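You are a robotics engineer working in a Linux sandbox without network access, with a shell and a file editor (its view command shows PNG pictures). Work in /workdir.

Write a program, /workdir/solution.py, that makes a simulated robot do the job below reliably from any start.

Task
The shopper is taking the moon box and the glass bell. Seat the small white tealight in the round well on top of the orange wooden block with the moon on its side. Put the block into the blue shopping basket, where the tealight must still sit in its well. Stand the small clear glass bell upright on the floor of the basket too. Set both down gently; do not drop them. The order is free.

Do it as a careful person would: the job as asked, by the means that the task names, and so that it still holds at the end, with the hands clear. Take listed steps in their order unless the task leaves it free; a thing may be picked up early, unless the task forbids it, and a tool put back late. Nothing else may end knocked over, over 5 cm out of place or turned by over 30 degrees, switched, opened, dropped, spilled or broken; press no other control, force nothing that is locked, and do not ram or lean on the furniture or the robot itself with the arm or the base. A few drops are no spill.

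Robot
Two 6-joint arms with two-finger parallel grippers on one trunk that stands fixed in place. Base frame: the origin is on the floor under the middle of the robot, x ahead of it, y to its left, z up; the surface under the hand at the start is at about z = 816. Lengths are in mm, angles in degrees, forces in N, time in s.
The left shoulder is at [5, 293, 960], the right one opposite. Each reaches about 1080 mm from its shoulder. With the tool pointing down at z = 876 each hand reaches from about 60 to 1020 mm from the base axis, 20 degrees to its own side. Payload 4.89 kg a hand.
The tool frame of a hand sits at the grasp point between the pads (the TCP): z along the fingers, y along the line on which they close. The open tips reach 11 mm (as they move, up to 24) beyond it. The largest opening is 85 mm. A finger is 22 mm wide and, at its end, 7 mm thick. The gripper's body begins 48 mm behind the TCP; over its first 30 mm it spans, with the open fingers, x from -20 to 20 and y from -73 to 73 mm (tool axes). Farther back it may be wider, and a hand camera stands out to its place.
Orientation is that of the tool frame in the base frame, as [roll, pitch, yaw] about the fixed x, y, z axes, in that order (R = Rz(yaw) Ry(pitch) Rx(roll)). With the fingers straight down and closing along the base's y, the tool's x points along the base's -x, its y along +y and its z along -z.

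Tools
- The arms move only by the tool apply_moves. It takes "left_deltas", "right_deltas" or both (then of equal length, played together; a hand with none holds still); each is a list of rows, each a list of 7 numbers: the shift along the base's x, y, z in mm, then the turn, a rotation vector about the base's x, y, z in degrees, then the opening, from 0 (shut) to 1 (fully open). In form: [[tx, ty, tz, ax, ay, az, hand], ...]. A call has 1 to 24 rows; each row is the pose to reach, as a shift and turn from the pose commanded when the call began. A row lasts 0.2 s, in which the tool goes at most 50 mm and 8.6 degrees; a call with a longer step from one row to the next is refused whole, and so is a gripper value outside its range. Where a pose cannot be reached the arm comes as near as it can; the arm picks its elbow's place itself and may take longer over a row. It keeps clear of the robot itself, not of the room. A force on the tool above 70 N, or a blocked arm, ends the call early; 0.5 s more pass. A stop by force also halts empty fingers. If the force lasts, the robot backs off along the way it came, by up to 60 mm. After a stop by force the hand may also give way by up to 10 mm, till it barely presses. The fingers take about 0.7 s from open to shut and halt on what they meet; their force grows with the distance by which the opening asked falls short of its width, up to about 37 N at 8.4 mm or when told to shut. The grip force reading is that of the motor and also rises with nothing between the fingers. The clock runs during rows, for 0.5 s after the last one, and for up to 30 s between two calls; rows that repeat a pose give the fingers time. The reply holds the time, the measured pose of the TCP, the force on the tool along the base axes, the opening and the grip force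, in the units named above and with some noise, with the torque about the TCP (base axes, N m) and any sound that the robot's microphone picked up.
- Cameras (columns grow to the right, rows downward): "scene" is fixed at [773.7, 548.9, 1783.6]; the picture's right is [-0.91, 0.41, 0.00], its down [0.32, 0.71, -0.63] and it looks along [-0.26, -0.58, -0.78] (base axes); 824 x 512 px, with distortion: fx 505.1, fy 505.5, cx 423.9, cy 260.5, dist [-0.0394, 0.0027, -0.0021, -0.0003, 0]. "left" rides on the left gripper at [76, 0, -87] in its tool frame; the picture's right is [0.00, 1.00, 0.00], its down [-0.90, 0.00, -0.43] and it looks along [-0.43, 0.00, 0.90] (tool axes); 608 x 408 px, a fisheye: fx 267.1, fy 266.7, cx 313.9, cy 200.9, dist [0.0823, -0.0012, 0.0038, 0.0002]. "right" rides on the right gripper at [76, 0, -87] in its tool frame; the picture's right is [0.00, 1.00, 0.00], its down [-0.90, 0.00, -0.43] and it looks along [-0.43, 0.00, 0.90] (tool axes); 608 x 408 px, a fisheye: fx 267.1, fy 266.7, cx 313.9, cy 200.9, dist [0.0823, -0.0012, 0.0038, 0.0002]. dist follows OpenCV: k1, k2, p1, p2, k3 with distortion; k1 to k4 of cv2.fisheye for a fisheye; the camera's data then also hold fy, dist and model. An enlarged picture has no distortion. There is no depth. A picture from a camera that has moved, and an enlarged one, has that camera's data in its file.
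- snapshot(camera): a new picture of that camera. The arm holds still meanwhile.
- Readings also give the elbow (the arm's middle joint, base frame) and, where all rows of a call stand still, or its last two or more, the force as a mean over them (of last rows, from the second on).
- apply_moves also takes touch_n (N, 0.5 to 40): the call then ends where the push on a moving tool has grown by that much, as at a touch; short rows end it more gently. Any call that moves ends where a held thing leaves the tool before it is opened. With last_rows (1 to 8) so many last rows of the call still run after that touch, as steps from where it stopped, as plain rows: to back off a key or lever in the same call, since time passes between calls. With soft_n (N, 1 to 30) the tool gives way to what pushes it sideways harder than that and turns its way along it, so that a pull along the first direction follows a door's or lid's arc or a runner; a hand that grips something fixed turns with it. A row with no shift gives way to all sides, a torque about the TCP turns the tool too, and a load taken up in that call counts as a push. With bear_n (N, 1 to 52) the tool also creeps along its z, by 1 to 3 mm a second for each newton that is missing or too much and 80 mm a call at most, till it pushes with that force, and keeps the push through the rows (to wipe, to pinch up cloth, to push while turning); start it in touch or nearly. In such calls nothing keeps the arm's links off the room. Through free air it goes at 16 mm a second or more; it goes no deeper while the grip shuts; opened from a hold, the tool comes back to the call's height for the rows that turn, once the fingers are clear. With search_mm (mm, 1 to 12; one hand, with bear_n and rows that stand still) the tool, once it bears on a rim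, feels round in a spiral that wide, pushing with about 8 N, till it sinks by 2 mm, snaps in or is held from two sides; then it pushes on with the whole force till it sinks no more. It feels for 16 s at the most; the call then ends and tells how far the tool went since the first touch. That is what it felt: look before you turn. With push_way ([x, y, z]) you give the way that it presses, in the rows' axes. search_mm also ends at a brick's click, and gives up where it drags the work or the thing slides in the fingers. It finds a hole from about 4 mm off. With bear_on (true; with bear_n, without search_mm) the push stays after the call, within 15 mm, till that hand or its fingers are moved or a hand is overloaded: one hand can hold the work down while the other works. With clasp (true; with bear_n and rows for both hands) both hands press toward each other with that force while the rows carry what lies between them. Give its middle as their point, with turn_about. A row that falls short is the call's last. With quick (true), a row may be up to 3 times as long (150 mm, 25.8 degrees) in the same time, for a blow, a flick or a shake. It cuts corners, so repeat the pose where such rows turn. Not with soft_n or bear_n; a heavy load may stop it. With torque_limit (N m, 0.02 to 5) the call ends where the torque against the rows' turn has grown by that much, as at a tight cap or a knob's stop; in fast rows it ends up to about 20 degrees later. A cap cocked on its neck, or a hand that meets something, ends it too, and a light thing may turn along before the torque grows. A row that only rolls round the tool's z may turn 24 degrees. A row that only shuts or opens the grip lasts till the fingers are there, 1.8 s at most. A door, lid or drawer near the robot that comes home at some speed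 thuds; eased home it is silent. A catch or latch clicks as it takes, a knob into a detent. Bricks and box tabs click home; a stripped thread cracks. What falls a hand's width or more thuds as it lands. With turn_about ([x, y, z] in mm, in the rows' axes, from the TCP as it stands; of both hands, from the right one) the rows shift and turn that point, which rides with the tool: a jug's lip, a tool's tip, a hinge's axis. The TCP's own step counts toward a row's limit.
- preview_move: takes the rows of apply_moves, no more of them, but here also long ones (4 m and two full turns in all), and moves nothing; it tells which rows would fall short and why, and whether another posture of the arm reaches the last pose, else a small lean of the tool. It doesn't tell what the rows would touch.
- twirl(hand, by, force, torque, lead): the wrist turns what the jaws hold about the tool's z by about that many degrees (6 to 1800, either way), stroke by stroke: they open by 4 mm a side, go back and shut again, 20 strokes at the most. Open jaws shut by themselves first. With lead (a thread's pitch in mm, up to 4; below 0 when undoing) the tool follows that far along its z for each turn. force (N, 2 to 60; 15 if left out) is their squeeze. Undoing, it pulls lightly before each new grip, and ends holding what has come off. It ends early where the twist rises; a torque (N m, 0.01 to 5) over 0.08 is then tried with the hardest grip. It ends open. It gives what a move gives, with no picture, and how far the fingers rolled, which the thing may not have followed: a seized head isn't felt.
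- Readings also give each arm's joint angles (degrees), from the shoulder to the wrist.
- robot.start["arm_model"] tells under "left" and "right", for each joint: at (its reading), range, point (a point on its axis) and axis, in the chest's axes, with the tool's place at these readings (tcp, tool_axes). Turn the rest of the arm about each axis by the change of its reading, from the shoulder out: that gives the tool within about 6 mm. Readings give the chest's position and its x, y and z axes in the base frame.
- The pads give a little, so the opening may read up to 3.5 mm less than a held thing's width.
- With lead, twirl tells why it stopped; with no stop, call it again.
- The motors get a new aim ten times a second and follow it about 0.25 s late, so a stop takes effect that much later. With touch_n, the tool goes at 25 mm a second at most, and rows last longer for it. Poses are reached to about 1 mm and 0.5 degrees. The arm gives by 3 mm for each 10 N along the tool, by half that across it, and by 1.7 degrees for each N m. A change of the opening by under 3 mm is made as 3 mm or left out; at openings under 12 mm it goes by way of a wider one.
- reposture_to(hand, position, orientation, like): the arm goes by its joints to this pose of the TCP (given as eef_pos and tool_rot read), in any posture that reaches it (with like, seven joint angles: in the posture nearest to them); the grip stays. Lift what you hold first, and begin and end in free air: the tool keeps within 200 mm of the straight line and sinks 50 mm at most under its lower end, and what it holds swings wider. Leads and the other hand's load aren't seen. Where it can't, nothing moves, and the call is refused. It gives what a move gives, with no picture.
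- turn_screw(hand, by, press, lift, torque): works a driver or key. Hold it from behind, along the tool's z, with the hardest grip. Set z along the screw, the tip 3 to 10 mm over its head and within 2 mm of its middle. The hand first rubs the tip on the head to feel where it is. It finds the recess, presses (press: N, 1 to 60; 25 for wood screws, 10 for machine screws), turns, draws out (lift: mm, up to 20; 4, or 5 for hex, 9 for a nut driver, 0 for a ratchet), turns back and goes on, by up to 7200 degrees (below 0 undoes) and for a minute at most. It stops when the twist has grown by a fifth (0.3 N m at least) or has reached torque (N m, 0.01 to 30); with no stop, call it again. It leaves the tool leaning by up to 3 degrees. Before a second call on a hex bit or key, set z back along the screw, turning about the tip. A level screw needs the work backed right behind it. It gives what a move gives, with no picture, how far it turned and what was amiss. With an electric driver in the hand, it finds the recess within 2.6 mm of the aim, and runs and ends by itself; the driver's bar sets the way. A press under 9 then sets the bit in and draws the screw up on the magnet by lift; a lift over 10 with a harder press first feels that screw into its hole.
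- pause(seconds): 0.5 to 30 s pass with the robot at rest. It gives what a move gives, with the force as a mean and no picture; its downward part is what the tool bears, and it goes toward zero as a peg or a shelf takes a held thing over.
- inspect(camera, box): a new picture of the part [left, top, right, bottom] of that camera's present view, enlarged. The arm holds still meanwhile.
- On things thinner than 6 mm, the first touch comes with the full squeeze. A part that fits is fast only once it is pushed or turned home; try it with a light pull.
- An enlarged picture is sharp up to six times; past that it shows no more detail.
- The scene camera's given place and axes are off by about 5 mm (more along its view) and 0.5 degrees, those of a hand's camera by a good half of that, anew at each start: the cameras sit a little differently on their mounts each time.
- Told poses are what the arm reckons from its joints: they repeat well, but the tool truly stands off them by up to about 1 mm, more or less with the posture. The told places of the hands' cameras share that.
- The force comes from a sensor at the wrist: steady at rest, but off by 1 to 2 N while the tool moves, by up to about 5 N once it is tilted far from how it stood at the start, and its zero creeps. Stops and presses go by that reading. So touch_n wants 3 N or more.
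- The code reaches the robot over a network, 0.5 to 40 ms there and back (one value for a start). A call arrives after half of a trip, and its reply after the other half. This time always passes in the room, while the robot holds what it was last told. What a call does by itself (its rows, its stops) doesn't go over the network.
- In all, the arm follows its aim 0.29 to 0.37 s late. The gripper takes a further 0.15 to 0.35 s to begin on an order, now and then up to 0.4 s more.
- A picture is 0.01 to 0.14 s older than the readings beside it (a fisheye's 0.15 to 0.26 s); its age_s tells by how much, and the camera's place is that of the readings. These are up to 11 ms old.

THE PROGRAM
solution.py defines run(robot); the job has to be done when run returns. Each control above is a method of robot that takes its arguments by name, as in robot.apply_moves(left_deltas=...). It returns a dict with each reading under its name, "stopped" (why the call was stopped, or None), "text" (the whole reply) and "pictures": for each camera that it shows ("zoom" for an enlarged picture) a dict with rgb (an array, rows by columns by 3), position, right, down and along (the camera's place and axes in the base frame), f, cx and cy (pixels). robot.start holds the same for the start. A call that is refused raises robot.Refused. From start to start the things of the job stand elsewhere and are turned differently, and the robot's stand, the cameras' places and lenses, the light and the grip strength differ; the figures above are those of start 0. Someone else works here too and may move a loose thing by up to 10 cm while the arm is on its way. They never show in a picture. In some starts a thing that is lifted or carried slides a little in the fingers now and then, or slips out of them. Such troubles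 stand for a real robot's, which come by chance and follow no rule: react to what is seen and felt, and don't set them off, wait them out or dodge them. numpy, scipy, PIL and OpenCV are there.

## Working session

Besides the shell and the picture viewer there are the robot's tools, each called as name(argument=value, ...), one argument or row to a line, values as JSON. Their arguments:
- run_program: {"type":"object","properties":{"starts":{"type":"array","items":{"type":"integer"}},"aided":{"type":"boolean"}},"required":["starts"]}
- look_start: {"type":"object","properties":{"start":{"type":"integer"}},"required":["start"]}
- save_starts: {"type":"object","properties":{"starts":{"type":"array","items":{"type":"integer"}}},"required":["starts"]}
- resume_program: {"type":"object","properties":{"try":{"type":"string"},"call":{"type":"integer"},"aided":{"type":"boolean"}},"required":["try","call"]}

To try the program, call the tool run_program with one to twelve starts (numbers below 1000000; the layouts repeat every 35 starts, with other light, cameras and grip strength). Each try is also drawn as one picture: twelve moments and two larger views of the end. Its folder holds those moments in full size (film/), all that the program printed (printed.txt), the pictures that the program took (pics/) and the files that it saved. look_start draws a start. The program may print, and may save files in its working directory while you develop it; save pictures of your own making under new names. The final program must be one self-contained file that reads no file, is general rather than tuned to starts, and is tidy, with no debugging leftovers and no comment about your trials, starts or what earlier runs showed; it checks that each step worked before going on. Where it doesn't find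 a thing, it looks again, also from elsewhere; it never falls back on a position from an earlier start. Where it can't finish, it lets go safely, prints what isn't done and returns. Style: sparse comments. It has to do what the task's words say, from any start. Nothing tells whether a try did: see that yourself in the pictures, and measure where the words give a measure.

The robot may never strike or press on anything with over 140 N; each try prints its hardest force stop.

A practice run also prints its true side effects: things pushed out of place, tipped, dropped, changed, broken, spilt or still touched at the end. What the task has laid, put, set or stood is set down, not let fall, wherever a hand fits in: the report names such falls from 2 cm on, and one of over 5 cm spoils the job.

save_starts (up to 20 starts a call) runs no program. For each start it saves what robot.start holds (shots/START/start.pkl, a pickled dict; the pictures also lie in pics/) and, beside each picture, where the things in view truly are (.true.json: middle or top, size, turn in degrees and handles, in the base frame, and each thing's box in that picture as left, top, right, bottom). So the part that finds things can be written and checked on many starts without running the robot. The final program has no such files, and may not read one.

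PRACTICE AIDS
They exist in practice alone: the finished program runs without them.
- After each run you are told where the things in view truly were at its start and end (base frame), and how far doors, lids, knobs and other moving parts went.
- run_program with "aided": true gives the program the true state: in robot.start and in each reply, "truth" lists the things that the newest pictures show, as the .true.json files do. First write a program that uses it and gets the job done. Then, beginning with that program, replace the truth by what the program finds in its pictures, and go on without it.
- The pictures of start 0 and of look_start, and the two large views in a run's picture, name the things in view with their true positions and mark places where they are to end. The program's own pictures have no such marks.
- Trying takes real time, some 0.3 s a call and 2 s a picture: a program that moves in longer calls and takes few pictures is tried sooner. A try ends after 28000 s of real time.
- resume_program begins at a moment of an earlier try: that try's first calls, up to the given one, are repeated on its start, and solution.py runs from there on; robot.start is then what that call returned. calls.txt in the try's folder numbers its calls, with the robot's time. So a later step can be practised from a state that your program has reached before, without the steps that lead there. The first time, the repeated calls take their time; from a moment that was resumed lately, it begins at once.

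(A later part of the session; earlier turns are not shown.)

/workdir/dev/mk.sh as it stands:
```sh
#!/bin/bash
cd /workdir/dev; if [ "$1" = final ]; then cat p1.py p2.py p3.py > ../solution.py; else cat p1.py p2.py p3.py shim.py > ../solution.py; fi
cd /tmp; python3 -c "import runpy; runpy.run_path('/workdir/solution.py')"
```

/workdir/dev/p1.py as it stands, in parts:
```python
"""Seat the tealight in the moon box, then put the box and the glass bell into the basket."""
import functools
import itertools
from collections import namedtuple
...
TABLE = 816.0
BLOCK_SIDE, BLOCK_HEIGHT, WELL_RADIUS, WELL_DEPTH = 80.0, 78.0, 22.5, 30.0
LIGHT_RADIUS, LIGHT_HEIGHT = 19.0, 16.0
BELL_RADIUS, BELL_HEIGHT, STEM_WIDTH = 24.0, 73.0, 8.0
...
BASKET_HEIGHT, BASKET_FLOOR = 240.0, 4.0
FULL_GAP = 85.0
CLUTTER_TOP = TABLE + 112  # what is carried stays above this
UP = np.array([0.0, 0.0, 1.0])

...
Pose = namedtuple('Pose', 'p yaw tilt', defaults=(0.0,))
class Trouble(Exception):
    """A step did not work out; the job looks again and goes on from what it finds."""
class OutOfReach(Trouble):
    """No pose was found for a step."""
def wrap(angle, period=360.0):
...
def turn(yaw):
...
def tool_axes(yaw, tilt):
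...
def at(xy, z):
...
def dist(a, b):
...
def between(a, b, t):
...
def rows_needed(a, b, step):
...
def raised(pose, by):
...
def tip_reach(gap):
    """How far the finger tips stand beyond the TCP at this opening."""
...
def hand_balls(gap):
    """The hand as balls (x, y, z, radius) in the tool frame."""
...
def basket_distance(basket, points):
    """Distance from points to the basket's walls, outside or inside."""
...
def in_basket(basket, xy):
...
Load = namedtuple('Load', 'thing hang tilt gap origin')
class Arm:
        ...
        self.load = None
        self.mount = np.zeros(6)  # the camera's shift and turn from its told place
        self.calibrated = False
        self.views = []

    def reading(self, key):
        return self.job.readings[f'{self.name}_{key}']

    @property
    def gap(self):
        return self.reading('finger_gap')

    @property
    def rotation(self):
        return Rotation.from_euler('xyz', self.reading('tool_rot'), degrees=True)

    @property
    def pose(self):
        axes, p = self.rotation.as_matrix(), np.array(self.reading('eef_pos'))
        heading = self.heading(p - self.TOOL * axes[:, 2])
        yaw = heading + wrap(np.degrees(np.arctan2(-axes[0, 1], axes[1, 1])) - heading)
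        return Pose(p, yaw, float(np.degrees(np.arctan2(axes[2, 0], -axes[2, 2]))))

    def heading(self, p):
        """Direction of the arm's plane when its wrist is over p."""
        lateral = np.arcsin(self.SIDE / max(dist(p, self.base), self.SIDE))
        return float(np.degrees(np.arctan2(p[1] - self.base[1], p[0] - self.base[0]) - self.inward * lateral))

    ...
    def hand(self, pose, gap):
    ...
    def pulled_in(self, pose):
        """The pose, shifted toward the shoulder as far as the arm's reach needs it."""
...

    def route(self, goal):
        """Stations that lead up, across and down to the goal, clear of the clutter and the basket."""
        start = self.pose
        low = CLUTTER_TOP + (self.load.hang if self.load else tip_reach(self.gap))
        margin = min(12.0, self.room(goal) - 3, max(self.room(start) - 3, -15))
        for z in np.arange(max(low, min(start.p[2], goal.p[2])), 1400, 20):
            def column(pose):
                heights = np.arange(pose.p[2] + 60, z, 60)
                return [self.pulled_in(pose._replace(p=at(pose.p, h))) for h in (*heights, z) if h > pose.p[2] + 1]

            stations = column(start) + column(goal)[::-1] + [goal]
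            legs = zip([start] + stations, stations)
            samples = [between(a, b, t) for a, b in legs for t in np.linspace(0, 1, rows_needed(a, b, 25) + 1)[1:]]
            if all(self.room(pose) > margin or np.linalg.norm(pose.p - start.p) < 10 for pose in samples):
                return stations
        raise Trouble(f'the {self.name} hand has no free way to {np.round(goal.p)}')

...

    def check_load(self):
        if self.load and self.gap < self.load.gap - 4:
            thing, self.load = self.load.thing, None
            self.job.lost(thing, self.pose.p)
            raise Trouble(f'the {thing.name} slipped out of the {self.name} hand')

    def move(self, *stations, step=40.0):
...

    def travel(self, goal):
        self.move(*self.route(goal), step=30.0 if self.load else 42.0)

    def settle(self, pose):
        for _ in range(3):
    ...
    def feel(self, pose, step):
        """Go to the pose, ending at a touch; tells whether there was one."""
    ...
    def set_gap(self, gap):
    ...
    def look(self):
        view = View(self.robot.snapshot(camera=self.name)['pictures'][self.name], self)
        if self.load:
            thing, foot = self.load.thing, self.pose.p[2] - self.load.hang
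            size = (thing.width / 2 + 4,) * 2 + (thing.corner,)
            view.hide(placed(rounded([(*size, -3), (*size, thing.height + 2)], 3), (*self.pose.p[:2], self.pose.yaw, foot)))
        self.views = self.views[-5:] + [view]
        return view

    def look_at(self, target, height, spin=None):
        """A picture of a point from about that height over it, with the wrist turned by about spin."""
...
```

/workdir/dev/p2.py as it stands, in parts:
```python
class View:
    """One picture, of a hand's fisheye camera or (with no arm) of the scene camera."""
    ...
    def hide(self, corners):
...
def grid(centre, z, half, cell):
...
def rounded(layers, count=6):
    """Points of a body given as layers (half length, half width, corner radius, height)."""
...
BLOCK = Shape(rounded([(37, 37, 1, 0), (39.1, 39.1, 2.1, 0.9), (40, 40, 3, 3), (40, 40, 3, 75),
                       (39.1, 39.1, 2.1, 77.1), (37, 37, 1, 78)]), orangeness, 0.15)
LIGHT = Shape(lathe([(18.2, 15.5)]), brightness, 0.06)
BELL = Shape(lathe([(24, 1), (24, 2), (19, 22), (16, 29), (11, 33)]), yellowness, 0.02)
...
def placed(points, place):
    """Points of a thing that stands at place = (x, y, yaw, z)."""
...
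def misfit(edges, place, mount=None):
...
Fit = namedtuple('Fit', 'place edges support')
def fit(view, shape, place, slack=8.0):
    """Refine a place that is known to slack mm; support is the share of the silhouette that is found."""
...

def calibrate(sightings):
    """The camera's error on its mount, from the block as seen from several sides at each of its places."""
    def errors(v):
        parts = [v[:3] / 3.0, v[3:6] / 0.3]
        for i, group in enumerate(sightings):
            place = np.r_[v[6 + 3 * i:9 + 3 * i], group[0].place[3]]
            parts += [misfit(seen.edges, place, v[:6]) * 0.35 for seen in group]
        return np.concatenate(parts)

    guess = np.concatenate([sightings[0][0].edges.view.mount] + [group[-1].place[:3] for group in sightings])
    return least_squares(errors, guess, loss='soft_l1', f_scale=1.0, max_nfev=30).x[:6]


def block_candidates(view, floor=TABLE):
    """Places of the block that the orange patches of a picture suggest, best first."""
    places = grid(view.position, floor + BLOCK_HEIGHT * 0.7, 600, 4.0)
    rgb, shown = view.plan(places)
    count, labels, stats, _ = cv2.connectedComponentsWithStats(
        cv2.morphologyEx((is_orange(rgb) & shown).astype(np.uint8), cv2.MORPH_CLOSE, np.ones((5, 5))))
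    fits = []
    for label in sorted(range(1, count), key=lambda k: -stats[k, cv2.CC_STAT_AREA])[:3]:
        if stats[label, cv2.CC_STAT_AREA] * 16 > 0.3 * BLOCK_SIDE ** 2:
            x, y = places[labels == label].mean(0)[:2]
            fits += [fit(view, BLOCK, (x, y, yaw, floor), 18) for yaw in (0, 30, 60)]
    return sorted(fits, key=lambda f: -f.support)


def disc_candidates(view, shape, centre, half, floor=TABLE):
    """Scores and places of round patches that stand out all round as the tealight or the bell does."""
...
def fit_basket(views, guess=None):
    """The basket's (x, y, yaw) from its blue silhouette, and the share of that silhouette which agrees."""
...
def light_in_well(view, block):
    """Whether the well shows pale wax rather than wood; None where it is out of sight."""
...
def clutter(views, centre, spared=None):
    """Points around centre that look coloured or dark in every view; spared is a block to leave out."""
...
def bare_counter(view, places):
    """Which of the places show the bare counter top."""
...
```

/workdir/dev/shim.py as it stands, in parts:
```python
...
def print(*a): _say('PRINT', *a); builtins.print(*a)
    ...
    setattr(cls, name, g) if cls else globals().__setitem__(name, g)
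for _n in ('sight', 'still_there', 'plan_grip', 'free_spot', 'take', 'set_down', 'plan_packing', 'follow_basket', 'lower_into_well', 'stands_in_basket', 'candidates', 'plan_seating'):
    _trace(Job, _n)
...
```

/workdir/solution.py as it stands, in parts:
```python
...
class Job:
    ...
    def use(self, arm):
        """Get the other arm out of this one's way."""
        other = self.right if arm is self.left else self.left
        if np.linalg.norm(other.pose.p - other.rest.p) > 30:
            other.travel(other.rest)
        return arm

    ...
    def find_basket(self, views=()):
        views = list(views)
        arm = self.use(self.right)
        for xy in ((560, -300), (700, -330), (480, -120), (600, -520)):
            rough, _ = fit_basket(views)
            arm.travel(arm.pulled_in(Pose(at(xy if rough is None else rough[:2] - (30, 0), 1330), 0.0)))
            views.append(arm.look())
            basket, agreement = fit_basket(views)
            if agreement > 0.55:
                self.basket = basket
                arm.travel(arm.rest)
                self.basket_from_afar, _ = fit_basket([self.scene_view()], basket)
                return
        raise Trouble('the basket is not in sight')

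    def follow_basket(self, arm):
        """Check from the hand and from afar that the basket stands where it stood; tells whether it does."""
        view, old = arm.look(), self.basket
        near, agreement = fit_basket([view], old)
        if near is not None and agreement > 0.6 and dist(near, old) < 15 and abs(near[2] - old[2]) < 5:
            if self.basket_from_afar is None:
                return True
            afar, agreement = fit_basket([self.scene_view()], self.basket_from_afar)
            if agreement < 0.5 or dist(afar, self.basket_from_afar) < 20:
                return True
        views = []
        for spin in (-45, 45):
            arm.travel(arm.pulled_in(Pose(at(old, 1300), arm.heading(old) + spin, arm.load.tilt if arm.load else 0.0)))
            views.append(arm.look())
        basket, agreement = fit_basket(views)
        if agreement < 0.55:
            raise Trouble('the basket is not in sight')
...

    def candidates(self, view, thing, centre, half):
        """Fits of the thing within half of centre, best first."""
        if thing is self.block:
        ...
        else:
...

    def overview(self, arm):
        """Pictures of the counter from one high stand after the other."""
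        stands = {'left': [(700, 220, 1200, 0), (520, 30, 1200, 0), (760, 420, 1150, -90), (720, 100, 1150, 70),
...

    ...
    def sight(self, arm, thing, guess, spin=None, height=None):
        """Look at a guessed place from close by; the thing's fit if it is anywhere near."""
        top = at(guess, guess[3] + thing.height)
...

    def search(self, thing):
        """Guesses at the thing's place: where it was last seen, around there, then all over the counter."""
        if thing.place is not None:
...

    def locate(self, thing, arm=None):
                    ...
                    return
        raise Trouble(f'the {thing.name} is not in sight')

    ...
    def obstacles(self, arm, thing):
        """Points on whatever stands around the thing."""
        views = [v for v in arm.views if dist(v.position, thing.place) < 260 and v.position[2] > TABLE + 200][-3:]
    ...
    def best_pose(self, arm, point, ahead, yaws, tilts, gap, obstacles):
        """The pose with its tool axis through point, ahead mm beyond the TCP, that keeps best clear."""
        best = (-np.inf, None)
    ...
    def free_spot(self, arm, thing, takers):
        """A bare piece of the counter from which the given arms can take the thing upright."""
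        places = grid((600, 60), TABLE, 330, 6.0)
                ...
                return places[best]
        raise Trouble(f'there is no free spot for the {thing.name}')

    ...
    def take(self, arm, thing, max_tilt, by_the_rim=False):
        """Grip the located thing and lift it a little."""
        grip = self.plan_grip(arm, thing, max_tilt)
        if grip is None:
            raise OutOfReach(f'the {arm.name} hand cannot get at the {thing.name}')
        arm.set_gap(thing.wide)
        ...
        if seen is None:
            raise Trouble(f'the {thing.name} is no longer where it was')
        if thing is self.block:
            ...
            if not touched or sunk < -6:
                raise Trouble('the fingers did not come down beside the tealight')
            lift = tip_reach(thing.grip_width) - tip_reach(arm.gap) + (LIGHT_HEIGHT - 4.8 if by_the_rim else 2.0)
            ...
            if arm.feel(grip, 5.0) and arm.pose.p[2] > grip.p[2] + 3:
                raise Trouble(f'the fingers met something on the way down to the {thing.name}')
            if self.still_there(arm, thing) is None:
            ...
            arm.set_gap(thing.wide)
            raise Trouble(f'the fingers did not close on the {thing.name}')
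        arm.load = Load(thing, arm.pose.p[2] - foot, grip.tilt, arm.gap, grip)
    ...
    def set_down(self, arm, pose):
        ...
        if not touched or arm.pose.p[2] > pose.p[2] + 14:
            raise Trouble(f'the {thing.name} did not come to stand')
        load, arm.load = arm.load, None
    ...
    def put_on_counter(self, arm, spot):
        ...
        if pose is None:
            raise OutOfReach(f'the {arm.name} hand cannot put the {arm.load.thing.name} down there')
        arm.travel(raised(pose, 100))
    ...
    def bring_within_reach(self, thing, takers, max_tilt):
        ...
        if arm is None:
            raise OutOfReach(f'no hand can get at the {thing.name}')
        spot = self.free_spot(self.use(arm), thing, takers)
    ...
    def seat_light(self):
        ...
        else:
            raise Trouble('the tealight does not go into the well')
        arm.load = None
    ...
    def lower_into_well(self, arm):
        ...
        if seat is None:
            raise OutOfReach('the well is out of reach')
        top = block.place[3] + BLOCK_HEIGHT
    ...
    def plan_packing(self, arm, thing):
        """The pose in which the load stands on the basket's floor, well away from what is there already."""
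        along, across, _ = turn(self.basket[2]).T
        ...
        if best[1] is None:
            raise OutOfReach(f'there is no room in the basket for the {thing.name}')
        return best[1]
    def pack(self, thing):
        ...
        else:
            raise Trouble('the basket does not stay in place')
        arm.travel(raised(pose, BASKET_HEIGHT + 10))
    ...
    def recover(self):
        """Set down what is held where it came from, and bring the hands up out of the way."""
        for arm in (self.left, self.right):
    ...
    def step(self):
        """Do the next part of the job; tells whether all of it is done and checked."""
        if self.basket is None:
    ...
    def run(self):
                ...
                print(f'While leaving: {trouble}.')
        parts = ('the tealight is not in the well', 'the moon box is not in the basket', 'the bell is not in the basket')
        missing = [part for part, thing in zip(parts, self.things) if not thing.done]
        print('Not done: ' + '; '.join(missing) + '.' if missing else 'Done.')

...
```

View /workdir/dev/a.jpg

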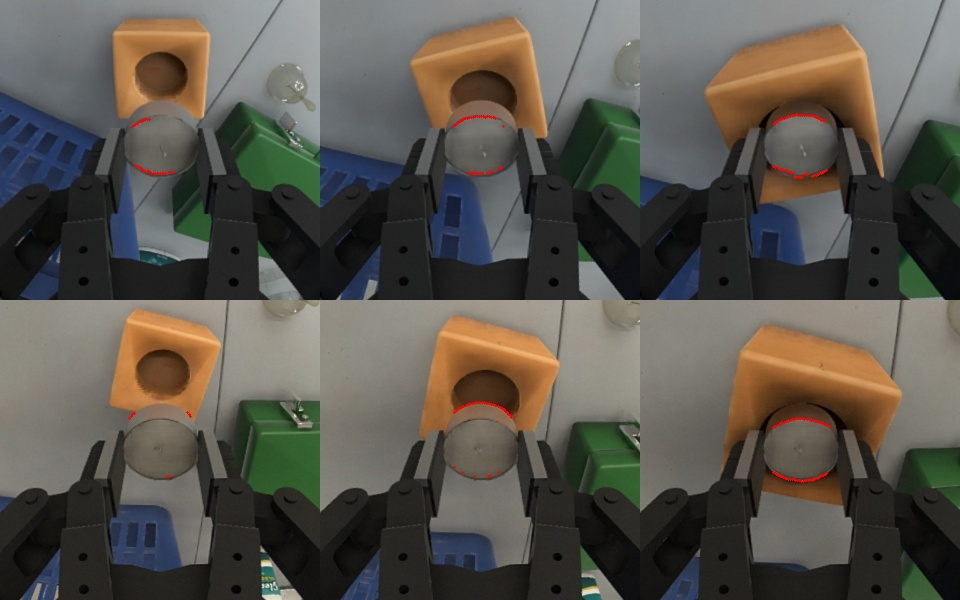

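```bash
cd /workdir/dev; cp p1.py p1_v1.py; cp p3.py p3_v1.py; cp p2.py p2_v1.py; python3 - <<'EOF'
s=open('p1.py').read()
s=s.replace("BLOCK_SIDE, BLOCK_HEIGHT, WELL_RADIUS, WELL_DEPTH = 80.0, 78.0, 22.5, 30.0","BLOCK_SIDE, BLOCK_HEIGHT, WELL_DEPTH = 80.0, 78.0, 30.0")
a=s.index("    def route(self, goal):"); b=s.index("    def check_load(self):")
s=s[:a]+'''    def eased(self, pose, margin):
        """The pose, shifted as little as brings it within reach and clear of the basket."""
        pose = self.pulled_in(pose)
        shifts = [np.zeros(3)] + [d * turn(way)[:, 0] for d in range(4, 45, 4) for way in range(0, 360, 30)]
        shifted = (pose._replace(p=pose.p + shift) for shift in shifts)
        return next((s for s in shifted if self.room(s) > margin), pose)

    def route(self, goal):
        """Stations that lead up, across and down to the goal, clear of the clutter and the basket."""
        start = self.pose
        ends = [(end.p, max(self.room(end), -12) - 3) for end in (start, goal)]

        def margin(pose):  # smaller next to an end that is itself tight
            return min(12.0, *(room + 0.06 * np.linalg.norm(pose.p - p) for p, room in ends))

        def column(pose, z):
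            stations = []
            for height in np.linspace(pose.p[2], z, max(0, int(np.ceil((z - pose.p[2] - 1) / 40))) + 1)[1:]:
                pose = pose._replace(p=at(pose.p, height))
                pose = self.eased(pose, margin(pose) + 4)
                stations.append(pose)
            return stations

        def clear(stations):
            legs = zip([start] + stations, stations)
            poses = (between(a, b, t) for a, b in legs for t in np.linspace(0, 1, rows_needed(a, b, 20) + 1)[1:])
            return all(self.room(pose) > margin(pose) or np.linalg.norm(pose.p - start.p) < 10 for pose in poses)

        if dist(start.p, goal.p) < 5 and abs(start.yaw - goal.yaw) < 3 and clear([goal]):
            return [goal]
        lowest = CLUTTER_TOP + (self.load.hang if self.load else tip_reach(self.gap))
        for z in np.arange(max(lowest, min(start.p[2], goal.p[2])), 1400, 20):
            stations = column(start, z) + column(goal, z)[::-1] + [goal]
            if clear(stations):
                return stations
        raise Trouble(f'the {self.name} hand has no free way to {np.round(goal.p)}')

    def play(self, stations, step, **options):
        """Run through the stations; returns why the arm was stopped, if it was."""
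        poses, last = [], self.pose
        for pose in stations:
            count = rows_needed(last, pose, step)
            poses += [between(last, pose, (i + 1) / count) for i in range(count)]
            last = pose
        for first in range(0, len(poses), 24):
            here, back = self.pose.p, self.rotation.inv()
            rows = []
            for pose in poses[first:first + 24]:
                spin = (Rotation.from_matrix(tool_axes(pose.yaw, pose.tilt)) * back).as_rotvec(degrees=True)
                rows.append([*(pose.p - here).tolist(), *spin.tolist(), self.opening])
            stopped = self.job.note(self.robot.apply_moves(**{f'{self.name}_deltas': rows}, **options))
            self.check_load()
            if stopped:
                return stopped
        return None

'''+s[b:]
s=s.replace('''    def travel(self, goal):
        self.move(*self.route(goal), step=30.0 if self.load else 42.0)
''','''    def travel(self, goal):
        """Go to the goal and come to rest there, so that a picture can follow."""
        self.move(*self.route(goal), goal, goal, step=30.0 if self.load else 42.0)
''')
s=s.replace('''            thing, foot = self.load.thing, self.pose.p[2] - self.load.hang
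            size = (thing.width / 2 + 4,) * 2 + (thing.corner,)
            view.hide(placed(rounded([(*size, -3), (*size, thing.height + 2)], 3), (*self.pose.p[:2], self.pose.yaw, foot)))
''','''            thing, (p, yaw, _) = self.load.thing, self.pose
            size = (thing.width / 2 + 4,) * 2 + (thing.corner,)
            body = rounded([(*size, -3), (*size, thing.height + 2)], 3)
            view.hide(placed(body, (p[0], p[1], yaw, p[2] - self.load.hang)))
''')
open('p1.py','w').write(s)

s=open('p2.py').read()
a=s.index("def calibrate(sightings):"); b=s.index("def block_candidates(")
s=s[:a]+'''def calibrate(fits):
    """The camera's error on its mount, from the block as seen from several sides."""
    def errors(v):
        place = np.r_[v[6:], fits[0].place[3]]
        return np.concatenate([v[:3] / 3.0, v[3:6] / 0.3] + [misfit(f.edges, place, v[:6]) * 0.35 for f in fits])

    return least_squares(errors, np.r_[np.zeros(6), fits[-1].place[:3]], loss='soft_l1', max_nfev=30).x[:6]


'''+s[b:]
open('p2.py','w').write(s)
EOF
cat > p3.py <<'EOF'


class Thing:
    def __init__(self, name, shape, height, width, grip_height, grip_width, wide):
        self.name, self.shape, self.height, self.width = name, shape, height, width
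        self.grip_height, self.grip_width = grip_height, grip_width
        self.wide = wide  # the opening with which the fingers come down around it
        self.corner = 3.0 if shape is BLOCK else width / 2
        self.radius = self.corner + (width / 2 - self.corner) * np.sqrt(2)
        self.place = None  # (x, y, yaw, z of its foot) where it was last seen
        self.done = False

    @property
    def top(self):
        return at(self.place, self.place[3] + self.height)


class Job:
    def __init__(self, robot):
        self.robot, self.readings = robot, dict(robot.start)
        self.basket = self.basket_from_afar = None
        self.left, self.right = Arm(self, 'left'), Arm(self, 'right')
        self.light = Thing('tealight', LIGHT, LIGHT_HEIGHT, 2 * LIGHT_RADIUS, 3.0, 2 * LIGHT_RADIUS, 54.0)
        self.block = Thing('moon box', BLOCK, BLOCK_HEIGHT, BLOCK_SIDE, 60.0, BLOCK_SIDE, FULL_GAP)
        self.bell = Thing('glass bell', BELL, BELL_HEIGHT, 2 * BELL_RADIUS, 65.0, STEM_WIDTH, 50.0)
        self.things = (self.light, self.block, self.bell)
        self.failed_grips = []

    def note(self, reply):
        self.readings.update(reply)
        return reply.get('stopped')

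    def floor_at(self, xy):
        return TABLE + (BASKET_FLOOR if self.basket is not None and in_basket(self.basket, xy) else 0.0)

    def lost(self, thing, near):
        thing.place, thing.done = np.array([near[0], near[1], 0.0, self.floor_at(near)]), False

    def use(self, arm):
        """Get the other arm out of this one's way."""
        other = self.right if arm is self.left else self.left
        if np.linalg.norm(other.pose.p - other.rest.p) > 30:
            other.travel(other.rest)
        return arm

    # Looking

    def scene_view(self):
        return View(self.robot.snapshot(camera='scene')['pictures']['scene'])

    def find_basket(self, views):
        views = list(views)
        arm = self.use(self.right)
        for i, xy in enumerate(((560, -300), (700, -330), (480, -120), (600, -520))):
            rough, _ = fit_basket(views)
            stand = rough[:2] - (30, 0) if rough is not None and i % 2 == 0 else xy
            arm.travel(arm.pulled_in(Pose(at(stand, 1330), 0.0)))
            views.append(arm.look())
            basket, agreement = fit_basket(views)
            if agreement > 0.55:
                self.basket = basket
                arm.travel(arm.rest)
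                self.basket_from_afar, _ = fit_basket([self.scene_view()], basket)
                return
        raise Trouble('the basket is not in sight')

    def follow_basket(self, arm):
        """Check from the hand and from afar that the basket stands where it stood; tells whether it does."""
        old = self.basket
        near, agreement = fit_basket([arm.look()], old)
        if near is not None and agreement > 0.6 and dist(near, old) < 15 and abs(near[2] - old[2]) < 5:
            if self.basket_from_afar is None:
                return True
            afar, agreement = fit_basket([self.scene_view()], self.basket_from_afar)
            if agreement < 0.5 or dist(afar, self.basket_from_afar) < 20:
                return True
        views = []
        for spin in (-45, 45):
            arm.travel(arm.pulled_in(Pose(at(old, 1300), arm.heading(old) + spin, arm.load.tilt)))
            views.append(arm.look())
        basket, agreement = fit_basket(views)
        if agreement < 0.55:
            raise Trouble('the basket is not in sight')
        self.basket, self.basket_from_afar = basket, None
        return dist(basket, old) < 12 and abs(wrap(basket[2] - old[2], 180)) < 5

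    def candidates(self, view, thing, centre, half):
        """Fits of the thing within half of centre, best first."""
        if thing is self.block:
            fits = block_candidates(view, self.floor_at(centre))
        else:
            rough = disc_candidates(view, thing.shape, centre, half)[:25]
            fits = [fit(view, thing.shape, (*place[:3], self.floor_at(place))) for _, place in rough]
        if thing is self.bell and self.light.place is not None:  # from afar the two look alike
            fits = [f for f in fits if dist(f.place, self.light.place) > 25]
        fits = [f for f in fits if f.support > 0.4 and np.abs(f.place[:2] - centre[:2]).max() < half + 20]
        return sorted(fits, key=lambda f: -f.support)

    def best_fit(self, view, thing, guess, half):
        fits = [fit(view, thing.shape, guess)]
        if fits[0].support < 0.8:
            fits += self.candidates(view, thing, guess, half)
        return max(fits, key=lambda f: f.support)

    def overview(self, arm):
        """Pictures of the counter from one high stand after the other."""
        stands = {'left': [(700, 220, 1200, 0), (520, 30, 1200, 0), (760, 420, 1150, -90), (720, 100, 1150, 70),
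                           (480, 300, 1200, -120), (640, -60, 1220, -140)],
                  'right': [(500, -60, 1230, 0), (420, -260, 1250, -60), (600, 80, 1180, 120), (720, -100, 1200, -60)]}
        for x, y, z, yaw in stands[arm.name]:
            self.use(arm).travel(arm.pulled_in(Pose(np.array([x, y, z], float), yaw)))
            yield arm.look()

    def anywhere_in(self, view, thing):
        return self.candidates(view, thing, view.position + (120, 0, 0), 460)

    def survey(self):
        pictures = self.robot.start['pictures']
        views = [View(pictures[arm.name], arm) for arm in (self.left, self.right) if arm.name in pictures]
        self.find_basket(views)
        views += itertools.islice(self.overview(self.left), 2)
        for thing in self.things:
            fits = [f for view in views for f in self.anywhere_in(view, thing)]
            best = max(fits, key=lambda f: f.support, default=None)
            if best and best.support > 0.65:
                thing.place = best.place

    def watcher(self, place):
        return self.right if in_basket(self.basket, place) or place[1] < -150 else self.left

    def sight(self, arm, thing, guess, spin=None):
        """Look at a guessed place from close by; the thing's fit if it is anywhere near."""
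        top = at(guess, guess[3] + thing.height)
        view = self.use(arm).look_at(top, CLUTTER_TOP + 35 - TABLE - thing.height, spin)
        best = self.best_fit(view, thing, guess, 170)
        return best if best.support > 0.62 else None

    def search(self, thing):
        """Guesses at the thing's place: where it was last seen, around there, then all over the counter."""
        if thing.place is not None:
            last = thing.place
            yield last
            for spin in (-90, 90, 0):
                with contextlib.suppress(OutOfReach):
                    view = self.use(self.watcher(last)).look_at(at(last, last[3]), 300, spin)
                    yield from (f.place for f in self.candidates(view, thing, last, 260)[:2] if f.support > 0.55)
        for arm in (self.left, self.right):
            for view in self.overview(arm):
                yield from (f.place for f in self.anywhere_in(view, thing)[:2])

    def locate(self, thing, arm=None):
        """Find the thing and see it at the same place from two sides, or three to calibrate the camera."""
        for guess in self.search(thing):
            watcher = arm if arm and dist(guess, arm.base) < 960 else self.watcher(guess)
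            spin = np.clip(watcher.pose.yaw - watcher.heading(watcher.pose.p), -110, 110)
            if thing is self.block and not watcher.calibrated:
                spins = np.array([110, 0, -110]) * np.sign(spin or 1)
            else:
                spins = (spin, spin - 100 * np.sign(spin or 1))
            agreeing = []
            for spin in itertools.islice(itertools.cycle(spins), 7):
                try:
                    seen = self.sight(watcher, thing, guess, spin)
                except OutOfReach:
                    seen = None
                if seen is None:
                    break
                if dist(seen.place, guess) > (4 if watcher.calibrated else 18):
                    agreeing = []
                agreeing, guess = agreeing[1 - len(spins):] + [seen], seen.place
                if len(agreeing) == len(spins) and self.accept(watcher, thing, agreeing):
                    return
        raise Trouble(f'the {thing.name} is not in sight')

    def accept(self, arm, thing, fits):
        if thing is self.block and not arm.calibrated:
            arm.mount[:] = calibrate(fits)
            fits = [fit(f.edges.view, BLOCK, fits[-1].place) for f in fits]
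            if max(dist(f.place, fits[0].place) for f in fits) > 1.5 or np.abs(arm.mount[:3]).max() > 14:
                arm.mount[:] = 0
                return False
            arm.calibrated = True
        thing.place = np.r_[np.mean([f.place[:2] for f in fits], axis=0), fits[-1].place[2:]]
        return True

    def still_there(self, arm, thing, support=0.45):
        """One more picture from where the hand is; the thing's fit, unless it has been moved."""
        seen = fit(arm.look(), thing.shape, thing.place, 5)
        if seen.support > support * seen.edges.share + 0.12 and dist(seen.place, thing.place) < 5:
            return seen
        return None

    def confirm(self, arm, thing):
        seen = self.still_there(arm, thing)
        if seen is None:
            raise Trouble(f'the {thing.name} is no longer where it was')
        return seen

    def check_well(self, arm):
        """Note from the arm's last pictures whether the tealight sits in the well."""
        answers = (light_in_well(view, self.block.place) for view in arm.views[:-3:-1])
        if next((answer for answer in answers if answer is not None), self.light.done):
            self.light.place, self.light.done = self.block.place + (0, 0, 0, BLOCK_HEIGHT - WELL_DEPTH), True
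        elif self.light.done:
            self.lost(self.light, self.block.place)
        return self.light.done

    def stands_in_basket(self, thing):
        for spin in (None, 0, 90, -90):
            seen = self.sight(self.right, thing, thing.place, spin)
            if seen and in_basket(self.basket, seen.place):
                thing.place = seen.place
                if thing is self.block:
                    self.check_well(self.right)
                return True
        return False

    # Planning

    def obstacles(self, arm, thing):
        """Points on whatever stands around the thing."""
        points = [np.zeros((1, 3))]
        if not in_basket(self.basket, thing.place):
            views = [v for v in arm.views if dist(v.position, thing.place) < 260 and v.position[2] > TABLE + 200]
            seen = clutter(views[-3:], thing.place, thing.place if thing is self.block else None)
            points.append(seen[np.linalg.norm(seen[:, :2] - thing.place[:2], axis=1) > thing.width / 2 + 5])
        for other in self.things:
            if other.place is not None and dist(other.place, thing.place) > 25:
                size = (other.width / 2,) * 2 + (other.corner,)
                body = rounded([(*size, z) for z in np.linspace(0, other.height, 8)])
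                points.append(placed(np.vstack([body, (body + np.roll(body, 1, 0)) / 2]), other.place))
        return cKDTree(np.vstack(points))

    def best_pose(self, arm, point, ahead, yaws, tilts, gap, obstacles):
        """The pose with its tool axis through point, ahead mm beyond the TCP, that keeps best clear."""
        best = (-np.inf, None)
        for tilt in tilts:
            if best[0] > 55 - 1.2 * abs(tilt):
                break
            for yaw in yaws:
                pose = Pose(point - ahead * tool_axes(yaw, tilt)[:, 2], yaw, tilt)
                room = min(arm.room(raised(pose, dz), gap) for dz in (0, 55))
                if room < 6:
                    continue
                headroom = min(arm.room(arm.pulled_in(raised(pose, dz)), gap) for dz in (100, 150, 200))
                balls = np.vstack([arm.hand(raised(pose, dz), gap)[:len(hand_balls(0))] for dz in (0, 25, 50)])
                clear = (obstacles.query(balls[:, :3])[0] - balls[:, 3]).min()
                score = min(room, 25) + 0.4 * min(headroom, 25) + min(clear, 20) + 2 * min(clear - 4, 0)
                score -= 1.2 * abs(tilt) + 0.01 * abs(yaw - arm.heading(point)) + 0.01 * abs(yaw - arm.pose.yaw)
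                score -= 8 * sum(dist(f.p, pose.p) < 15 and abs(f.yaw - yaw) < 40 for f in self.failed_grips)
                best = max(best, (score, pose), key=lambda option: option[0])
        return best[1]

    def plan_grip(self, arm, thing, max_tilt):
        if dist(thing.place, arm.base) > 1100:
            return None
        heading = arm.heading(thing.place)
        if thing is self.block:
            yaws = heading + wrap(thing.place[2] + np.arange(4) * 90 - heading)
        else:
            yaws = heading + np.arange(-150, 151, 15)
        tilts = [t for t in (0, -4, 4, -8, 8, -14, 14, -20, 20, -28, 28, -36, 36) if abs(t) <= max_tilt]
        ahead = tip_reach(thing.grip_width) - 2 if thing is self.light else 0.0
        point = at(thing.place, thing.place[3] + thing.grip_height)
        return self.best_pose(arm, point, ahead, yaws, tilts, thing.wide, self.obstacles(arm, thing))

    def plan_seating(self, arm):
        yaws = arm.heading(self.block.top) + np.arange(-150, 151, 15)
        obstacles = self.obstacles(arm, self.block)
        seat = self.best_pose(arm, self.block.top, tip_reach(arm.gap), yaws, [arm.load.tilt], 46.0, obstacles)
        if seat is None:
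            raise OutOfReach('the well is out of reach')
        return seat.yaw

    def plan_packing(self, arm, thing):
        """The pose in which the load stands on the basket's floor, well away from what is there already."""
        along, across, _ = turn(self.basket[2]).T
        others = [t.place for t in (self.block, self.bell)
                  if t is not thing and t.place is not None and in_basket(self.basket, t.place)]
        best = (-np.inf, None)
        for u, v in itertools.product((-65, 65, -90, 90, -35, 35), (0, -25, 25)):
            point = at(self.basket, TABLE + BASKET_FLOOR) + u * along + v * across
            apart = min([dist(point, other) for other in others], default=130 + 0.02 * dist(point, thing.place))
            heading = arm.heading(point)
            for yaw in heading + wrap(self.basket[2] + np.arange(4) * 90 - heading):
                pose = arm.carrying_to(point, yaw)
                room = min(arm.room(raised(pose, dz), thing.wide) for dz in (-8, 50, 100, 145, 190, 275))
                score = min(room, 22) + 0.5 * min(apart, 135) - 0.1 * abs(abs(u) - 65) - 0.1 * abs(v)
                score -= 0.02 * abs(yaw - arm.pose.yaw)
                if room > 4 and apart > 95:
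                    best = max(best, (score, pose), key=lambda option: option[0])
        if best[1] is None:
            raise OutOfReach(f'there is no room in the basket for the {thing.name}')
        return best[1]

    def free_spot(self, arm, thing, takers):
        """A bare piece of the counter from which the given arms can take the thing upright."""
        places = grid((600, 60), TABLE, 330, 6.0)
        flat = places[..., :2]
        rim = basket_distance(self.basket, (places + UP * 220).reshape(-1, 3)).reshape(places.shape[:2])
        far = np.max([np.linalg.norm(flat - a.base[:2], axis=-1) for a in (arm, *takers)], axis=0)
        bare, taken = np.zeros(places.shape[:2], bool), np.zeros(places.shape[:2], bool)
        for other in self.things:
            if other.place is not None:
                taken |= np.linalg.norm(flat - other.place[:2], axis=-1) < other.radius + 5
        for stand in ((610, 90, 1200), (480, -20, 1200), (680, 230, 1180)):
            arm.travel(arm.pulled_in(Pose(np.array(stand, float), arm.heading(stand))))
            bare |= bare_counter(arm.look(), places)
            space = 6.0 * ndimage.distance_transform_edt(np.pad(bare & ~taken, 1))[1:-1, 1:-1] - thing.radius
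            score = np.minimum(space, 55) + 0.3 * np.minimum(rim, 150) - 0.3 * np.maximum(far - 760, 0)
            score -= 0.02 * np.linalg.norm(flat - thing.place[:2], axis=-1)
            score[(space < 20) | (rim < 85) | (far > 850)] = -np.inf
            best = np.unravel_index(score.argmax(), score.shape)
            if np.isfinite(score[best]) and not in_basket(self.basket, places[best]):
                return places[best]
        raise Trouble(f'there is no free spot for the {thing.name}')

    # Handling

    def take(self, arm, thing, max_tilt, by_the_rim=False):
        """Grip the located thing and lift it a little."""
        grip = self.plan_grip(arm, thing, max_tilt)
        if grip is None:
            raise OutOfReach(f'the {arm.name} hand cannot get at the {thing.name}')
        self.failed_grips.append(grip)
        arm.set_gap(thing.wide)
        over = thing.height - thing.grip_height + (0 if thing is self.light else tip_reach(thing.wide))
        arm.travel(raised(grip, min(over + 28, 55)))
        seen = self.confirm(arm, thing)
        if thing is self.block:
            grip = Pose(grip.p + at(seen.place - thing.place, 0), grip.yaw + seen.place[2] - thing.place[2], grip.tilt)
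            thing.place = seen.place
        arm.settle(raised(grip, over + 8))
        foot = thing.place[3]
        if thing is self.light:  # so low a thing is gripped at a height that is felt from the counter
            if not arm.feel(raised(grip, -14), 3.0) or arm.pose.p[2] > grip.p[2] + 2:
                raise Trouble('the fingers did not come down beside the tealight')
            foot = arm.tip_height
            closing = tip_reach(thing.grip_width) - tip_reach(arm.gap)
            tips = LIGHT_HEIGHT - RIM_GRIP if by_the_rim else 2.0
            grip = grip._replace(p=at(grip.p, arm.pose.p[2] + closing + tips))
            arm.settle(grip)
        elif arm.feel(grip, 5.0) and arm.pose.p[2] > grip.p[2] + 3:
            raise Trouble(f'the fingers met something on the way down to the {thing.name}')
        self.confirm(arm, thing)
        arm.set_gap(0)
        if not thing.grip_width - 3.5 < arm.gap < thing.grip_width + 3:
            arm.set_gap(thing.wide)
            raise Trouble(f'the fingers did not close on the {thing.name}')
        arm.load = Load(thing, arm.pose.p[2] - foot, grip.tilt, arm.gap, grip)
        arm.move(raised(grip, 20), step=8.0)
        self.failed_grips.pop()

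    def set_down(self, arm, pose):
        """From over the pose, lower the load till it stands; it may hang lower if it slid in the fingers."""
        thing = arm.load.thing
        arm.feel(raised(pose, 16), 5.0)
        last = np.inf
        for _ in range(5):
            touched = arm.feel(raised(pose, -8), 1.5)
            height = arm.pose.p[2] - pose.p[2]
            if not touched or height < 3 or height > last - 2:
                break
            last = height
            arm.move(raised(arm.pose, 5), step=5.0)
        if not touched or height > min(32, arm.load.hang / 2):
            raise Trouble(f'the {thing.name} did not come to stand')
        self.let_go(arm)

    def let_go(self, arm):
        load, pose, arm.load = arm.load, arm.pose, None
        thing, spin = load.thing, pose.yaw - load.origin.yaw
        xy = pose.p[:2] + turn(spin)[:2, :2] @ (thing.place[:2] - load.origin.p[:2])
        thing.place = np.array([*xy, thing.place[2] + spin, self.floor_at(xy)])
        arm.set_gap(thing.wide)
        arm.move(arm.pulled_in(raised(pose, 50)), step=10.0)

    def put_on_counter(self, arm, spot):
        heading = arm.heading(spot)
        spin = arm.load.origin.yaw - arm.heading(arm.load.origin.p)
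        poses = (arm.carrying_to(spot, heading + s) for s in sorted(range(-150, 151, 15), key=lambda s: abs(s - spin)))
        pose = next((p for p in poses if min(arm.room(p), arm.room(raised(p, 100))) > 15), None)
        if pose is None:
            raise OutOfReach(f'the {arm.name} hand cannot put the {arm.load.thing.name} down there')
        arm.travel(raised(pose, 100))
        self.set_down(arm, pose)

    def relay(self, thing, takers):
        """Move the thing to a spot of the counter that the takers reach well."""
        arms = sorted((self.left, self.right), key=lambda a: dist(thing.place, a.base) - 60 * a.calibrated)
        arm = next((a for a in arms if self.plan_grip(a, thing, 36)), None)
        if arm is None:
            raise OutOfReach(f'no hand can get at the {thing.name}')
        spot = self.free_spot(self.use(arm), thing, takers)
        self.locate(thing, arm)
        self.take(arm, thing, 36)
        self.put_on_counter(arm, spot)
        self.locate(thing, takers[0])

    def fetch(self, arm, thing, max_tilt):
        """Locate the thing, and move it first if the arm could not grip it nearly upright."""
        self.locate(thing, arm)
        if not self.plan_grip(arm, thing, max_tilt):
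            self.relay(thing, (arm,))

    def aim_at_well(self, arm):
        """Bring the held tealight over the well; returns the pose in which it is level with the block's top."""
        block = self.block
        for spin in (None, None, None, -90, 90, 0, None):
            seen = self.best_fit(arm.look_at(block.top, 120, spin), block, block.place, 250)
            if seen.support < 0.45:
                continue
            moved, block.place = dist(seen.place, block.place) > 4, seen.place
            if moved:
                continue
            yaw = self.plan_seating(arm)
            arm.travel(raised(arm.carrying_to(block.top, yaw), 36))
            seen = self.still_there(arm, block)
            if seen:
                block.place = seen.place
                return arm.carrying_to(block.top, yaw)
        raise Trouble('the well is not in sight')

    def lower_into_well(self, arm):
        """Lower the tealight till the finger tips rest on the block; it may have slid along the pads."""
        for slid in (0, 3, -3, 0, 6, -6):
            pose = self.aim_at_well(arm)
            pose = pose._replace(p=pose.p + slid * turn(pose.yaw)[:, 0])
            arm.settle(raised(pose, 8))
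            touched = arm.feel(raised(pose, -18), 1.5)
            if touched and pose.p[2] - arm.pose.p[2] > 4 and self.still_there(arm, self.block, 0.3):
                return
            arm.move(raised(pose, 30), step=8.0)
        raise Trouble('the tealight does not go into the well')

    def seat_light(self):
        light, block = self.light, self.block
        self.locate(block)
        arm = self.watcher(block.place)
        if self.check_well(arm):
            return
        if not in_basket(self.basket, block.place):
            if not (self.plan_grip(arm, block, 0) and self.plan_grip(self.right, block, 4)):
                arm = self.left
                self.relay(block, (self.left, self.right))
        self.fetch(arm, light, 4)
        self.take(arm, light, 4, by_the_rim=True)
        self.lower_into_well(arm)
        arm.load = None
        self.lost(light, block.place)
        arm.set_gap(46)
        arm.move(arm.pulled_in(raised(arm.pose, 30)), step=10.0)
        arm.set_gap(FULL_GAP)
        self.locate(block, arm)
        self.check_well(arm)

    def pack(self, thing):
        arm = self.right
        self.fetch(arm, thing, 8)
        if thing is self.block and not self.check_well(arm):
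            return
        self.take(arm, thing, 8)
        for _ in range(4):
            pose = self.plan_packing(arm, thing)
            arm.travel(raised(pose, BASKET_HEIGHT + 25))
            if self.follow_basket(arm):
                break
        else:
            raise Trouble('the basket does not stay in place')
        arm.travel(raised(pose, BASKET_HEIGHT + 10))
        self.set_down(arm, pose)
        arm.set_gap(FULL_GAP)
        thing.done = self.stands_in_basket(thing)

    def recover(self):
        """Set down what is held where it came from, and bring the hands up out of the way."""
        for arm in (self.left, self.right):
            if arm.load:
                try:
                    arm.travel(raised(arm.load.origin, 55))
                    self.set_down(arm, arm.load.origin)
                except Trouble:
                    if arm.load:
                        arm.feel(arm.pose._replace(p=at(arm.pose.p, TABLE + arm.load.hang - 8)), 3.0)
                        self.let_go(arm)
            elif arm.opening == 0:
                arm.set_gap(50)
            if arm.pose.p[2] < CLUTTER_TOP + 25 and not in_basket(self.basket, arm.pose.p):
                arm.travel(arm.eased(arm.pose._replace(p=at(arm.pose.p, CLUTTER_TOP + 30)), 12))
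            if arm.opening < 1 and arm.room(arm.pose, FULL_GAP) > 5:
                arm.set_gap(FULL_GAP)

    def step(self):
        """Do the next part of the job; tells whether all of it is done and checked."""
        if self.basket is None:
            self.survey()
        elif not self.light.done:
            self.seat_light()
        elif not self.block.done:
            self.pack(self.block)
        elif not self.bell.done:
            self.pack(self.bell)
        else:
            self.block.done = self.stands_in_basket(self.block)
            return all(thing.done for thing in self.things)
        return False

    def attempt(self, action):
        try:
            return action()
        except (Trouble, self.robot.Refused) as trouble:
            print(f'Trouble: {trouble}.')
            return None

    def run(self):
        for _ in range(24):
            finished = self.attempt(self.step)
            if finished:
                break
            if finished is None:
                self.attempt(self.recover)
        self.attempt(self.recover)
        for arm in (self.left, self.right):
            self.attempt(lambda: self.use(arm))
        parts = ('the tealight is not in the well', 'the moon box is not in the basket',
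                 'the bell is not in the basket')
        missing = [part for part, thing in zip(parts, self.things) if not thing.done]
        print('Not done: ' + '; '.join(missing) + '.' if missing else 'Done.')


def run(robot):
    Job(robot).run()
EOF
python3 - <<'EOF'
s=open('/workdir/dev/p1.py').read()
s=s.replace("import functools\n","import contextlib\nimport functools\n")
s=s.replace("FULL_GAP = 85.0\n","FULL_GAP = 85.0\nRIM_GRIP = 4.8  # the fingers don't fit into the well, so they hold the tealight by this much of its top\n")
s=s.replace('''    def heading(self, p):''','''    @property
    def tip_height(self):
        tilt = np.radians(abs(self.pose.tilt))
        return self.pose.p[2] - tip_reach(self.gap) * np.cos(tilt) - 11 * np.sin(tilt)

    def carrying_to(self, point, yaw):
        """The pose in which the load's foot stands on point."""
        load = self.load
        offset = turn(yaw - load.origin.yaw)[:2, :2] @ (load.thing.place[:2] - load.origin.p[:2])
        return Pose(at(point[:2] - offset, point[2] + load.hang), yaw, load.tilt)

    def heading(self, p):''')
open('/workdir/dev/p1.py','w').write(s)
s=open('/workdir/dev/shim.py').read()
s=s.replace("'lower_into_well',","'lower_into_well', 'aim_at_well', 'relay',")
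open('/workdir/dev/shim.py','w').write(s)
EOF
./mk.sh; awk 'length>120' ../solution.py | head -5; python3 -m pyflakes ../solution.py 2>&1 | head
```

```text
for _n in ('sight', 'still_there', 'plan_grip', 'free_spot', 'take', 'set_down', 'plan_packing', 'follow_basket', 'lower_into_well', 'aim_at_well', 'relay', 'stands_in_basket', 'candidates', 'plan_seating'):
    _log.append(dict(tag='', arm=a.name, cam=c, truth=dict(_T), pose=tuple(a.pose), gap=a.gap, t=a.job.readings['time'], mount=a.mount.copy(), load=a.load and a.load.thing.name))
                if t['name'] in ('tealight', 'moon box', 'glass bell', 'shopping basket') and o and (o['centre'], o['tilt']) != (t['centre'], t['tilt']):
                    _say('  truth', t['name'], t['centre'], t['yaw'], 'tilt', t['tilt'], r.get('left_eef_pos'), r.get('right_eef_pos'))
python3.13: No module named pyflakes
```

```bash
cd /workdir/dev; sed -i 's/if arm.pose.p\[2\] < CLUTTER_TOP + 25 and not in_basket(self.basket, arm.pose.p):/if arm.pose.p[2] < CLUTTER_TOP + 25:/' p3.py; ./mk.sh; cat > acc.py <<'EOF'
import sys,glob
from lib import *
import re,ast
# consistency of accepted sightings and the tealight's offset from the well's axis at release
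for d in sorted(glob.glob('/workdir/runs/'+sys.argv[1]+'*')):
    t=open(d+'/out.txt').read(); out=[]
    for m in re.finditer(r'accept (\w+) (tealight|glass bell|moon box) \[(.*?)\] -> (\w+)',t):
        f=np.array([ast.literal_eval(x) for x in re.findall(r'Fit(\[.*?\])',m[3])]); s=re.findall(r'\] (\d\.\d\d)/',m[3])
        if len(f)==2: out.append('%s%.1f(%s)'%(m[2][0],np.hypot(*(f[0]-f[1])[:2]),min(s)[1:]))
        if m[4]=='False': out.append('REJ')
    print(d.split('/')[-1],' '.join(out),'| aims',t.count('aim_at_well'),'relays',t.count(' relay '),'stops',t.count('STOP'),'cpu',t.split()[-1][:4])
EOF
python3 acc.py 009
```

```text
009_start13 t2.6(.00) g1.9(.82) g1.3(.80) | aims 0 relays 0 stops 0 cpu 12.1
009_start14 m0.0(.00) m1.1(.00) m0.7(.00) t0.5(.99) m1.7(.00) t0.6(.84) g1.1(.88) | aims 0 relays 0 stops 0 cpu 12.2
009_start18 t1.3(.00) m2.0(.00) t1.1(.83) g3.0(.85) | aims 0 relays 0 stops 0 cpu 20.6
009_start19 m0.8(.00) m0.9(.00) m0.4(.00) t1.9(.85) g1.8(.80) g2.1(.72) g1.5(.68) g0.8(.67) g2.6(.68) g0.8(.68) g0.6(.93) g1.5(.92) g1.3(.90) g1.3(.88) g0.8(.88) g1.2(.93) g1.4(.92) | aims 0 relays 0 stops 0 cpu 23.2
009_start22 m1.0(.00) m1.6(.88) m1.2(.00) t1.7(.00) g2.1(.74) | aims 0 relays 0 stops 0 cpu 17.6
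009_start24 t3.0(.99) m3.1(.00) t1.2(.00) g2.3(.76) | aims 0 relays 0 stops 0 cpu 14.0
009_start30 t0.8(.99) g2.2(.88) | aims 0 relays 0 stops 0 cpu 12.0
009_start5 t2.0(.00) g3.1(.78) | aims 0 relays 0 stops 0 cpu 16.6
009_start7 t3.9(.00) g2.3(.82) | aims 0 relays 0 stops 0 cpu 12.6
009_start9 t2.6(.00) REJ g2.4(.78) g1.5(.83) | aims 0 relays 0 stops 0 cpu 14.3
```

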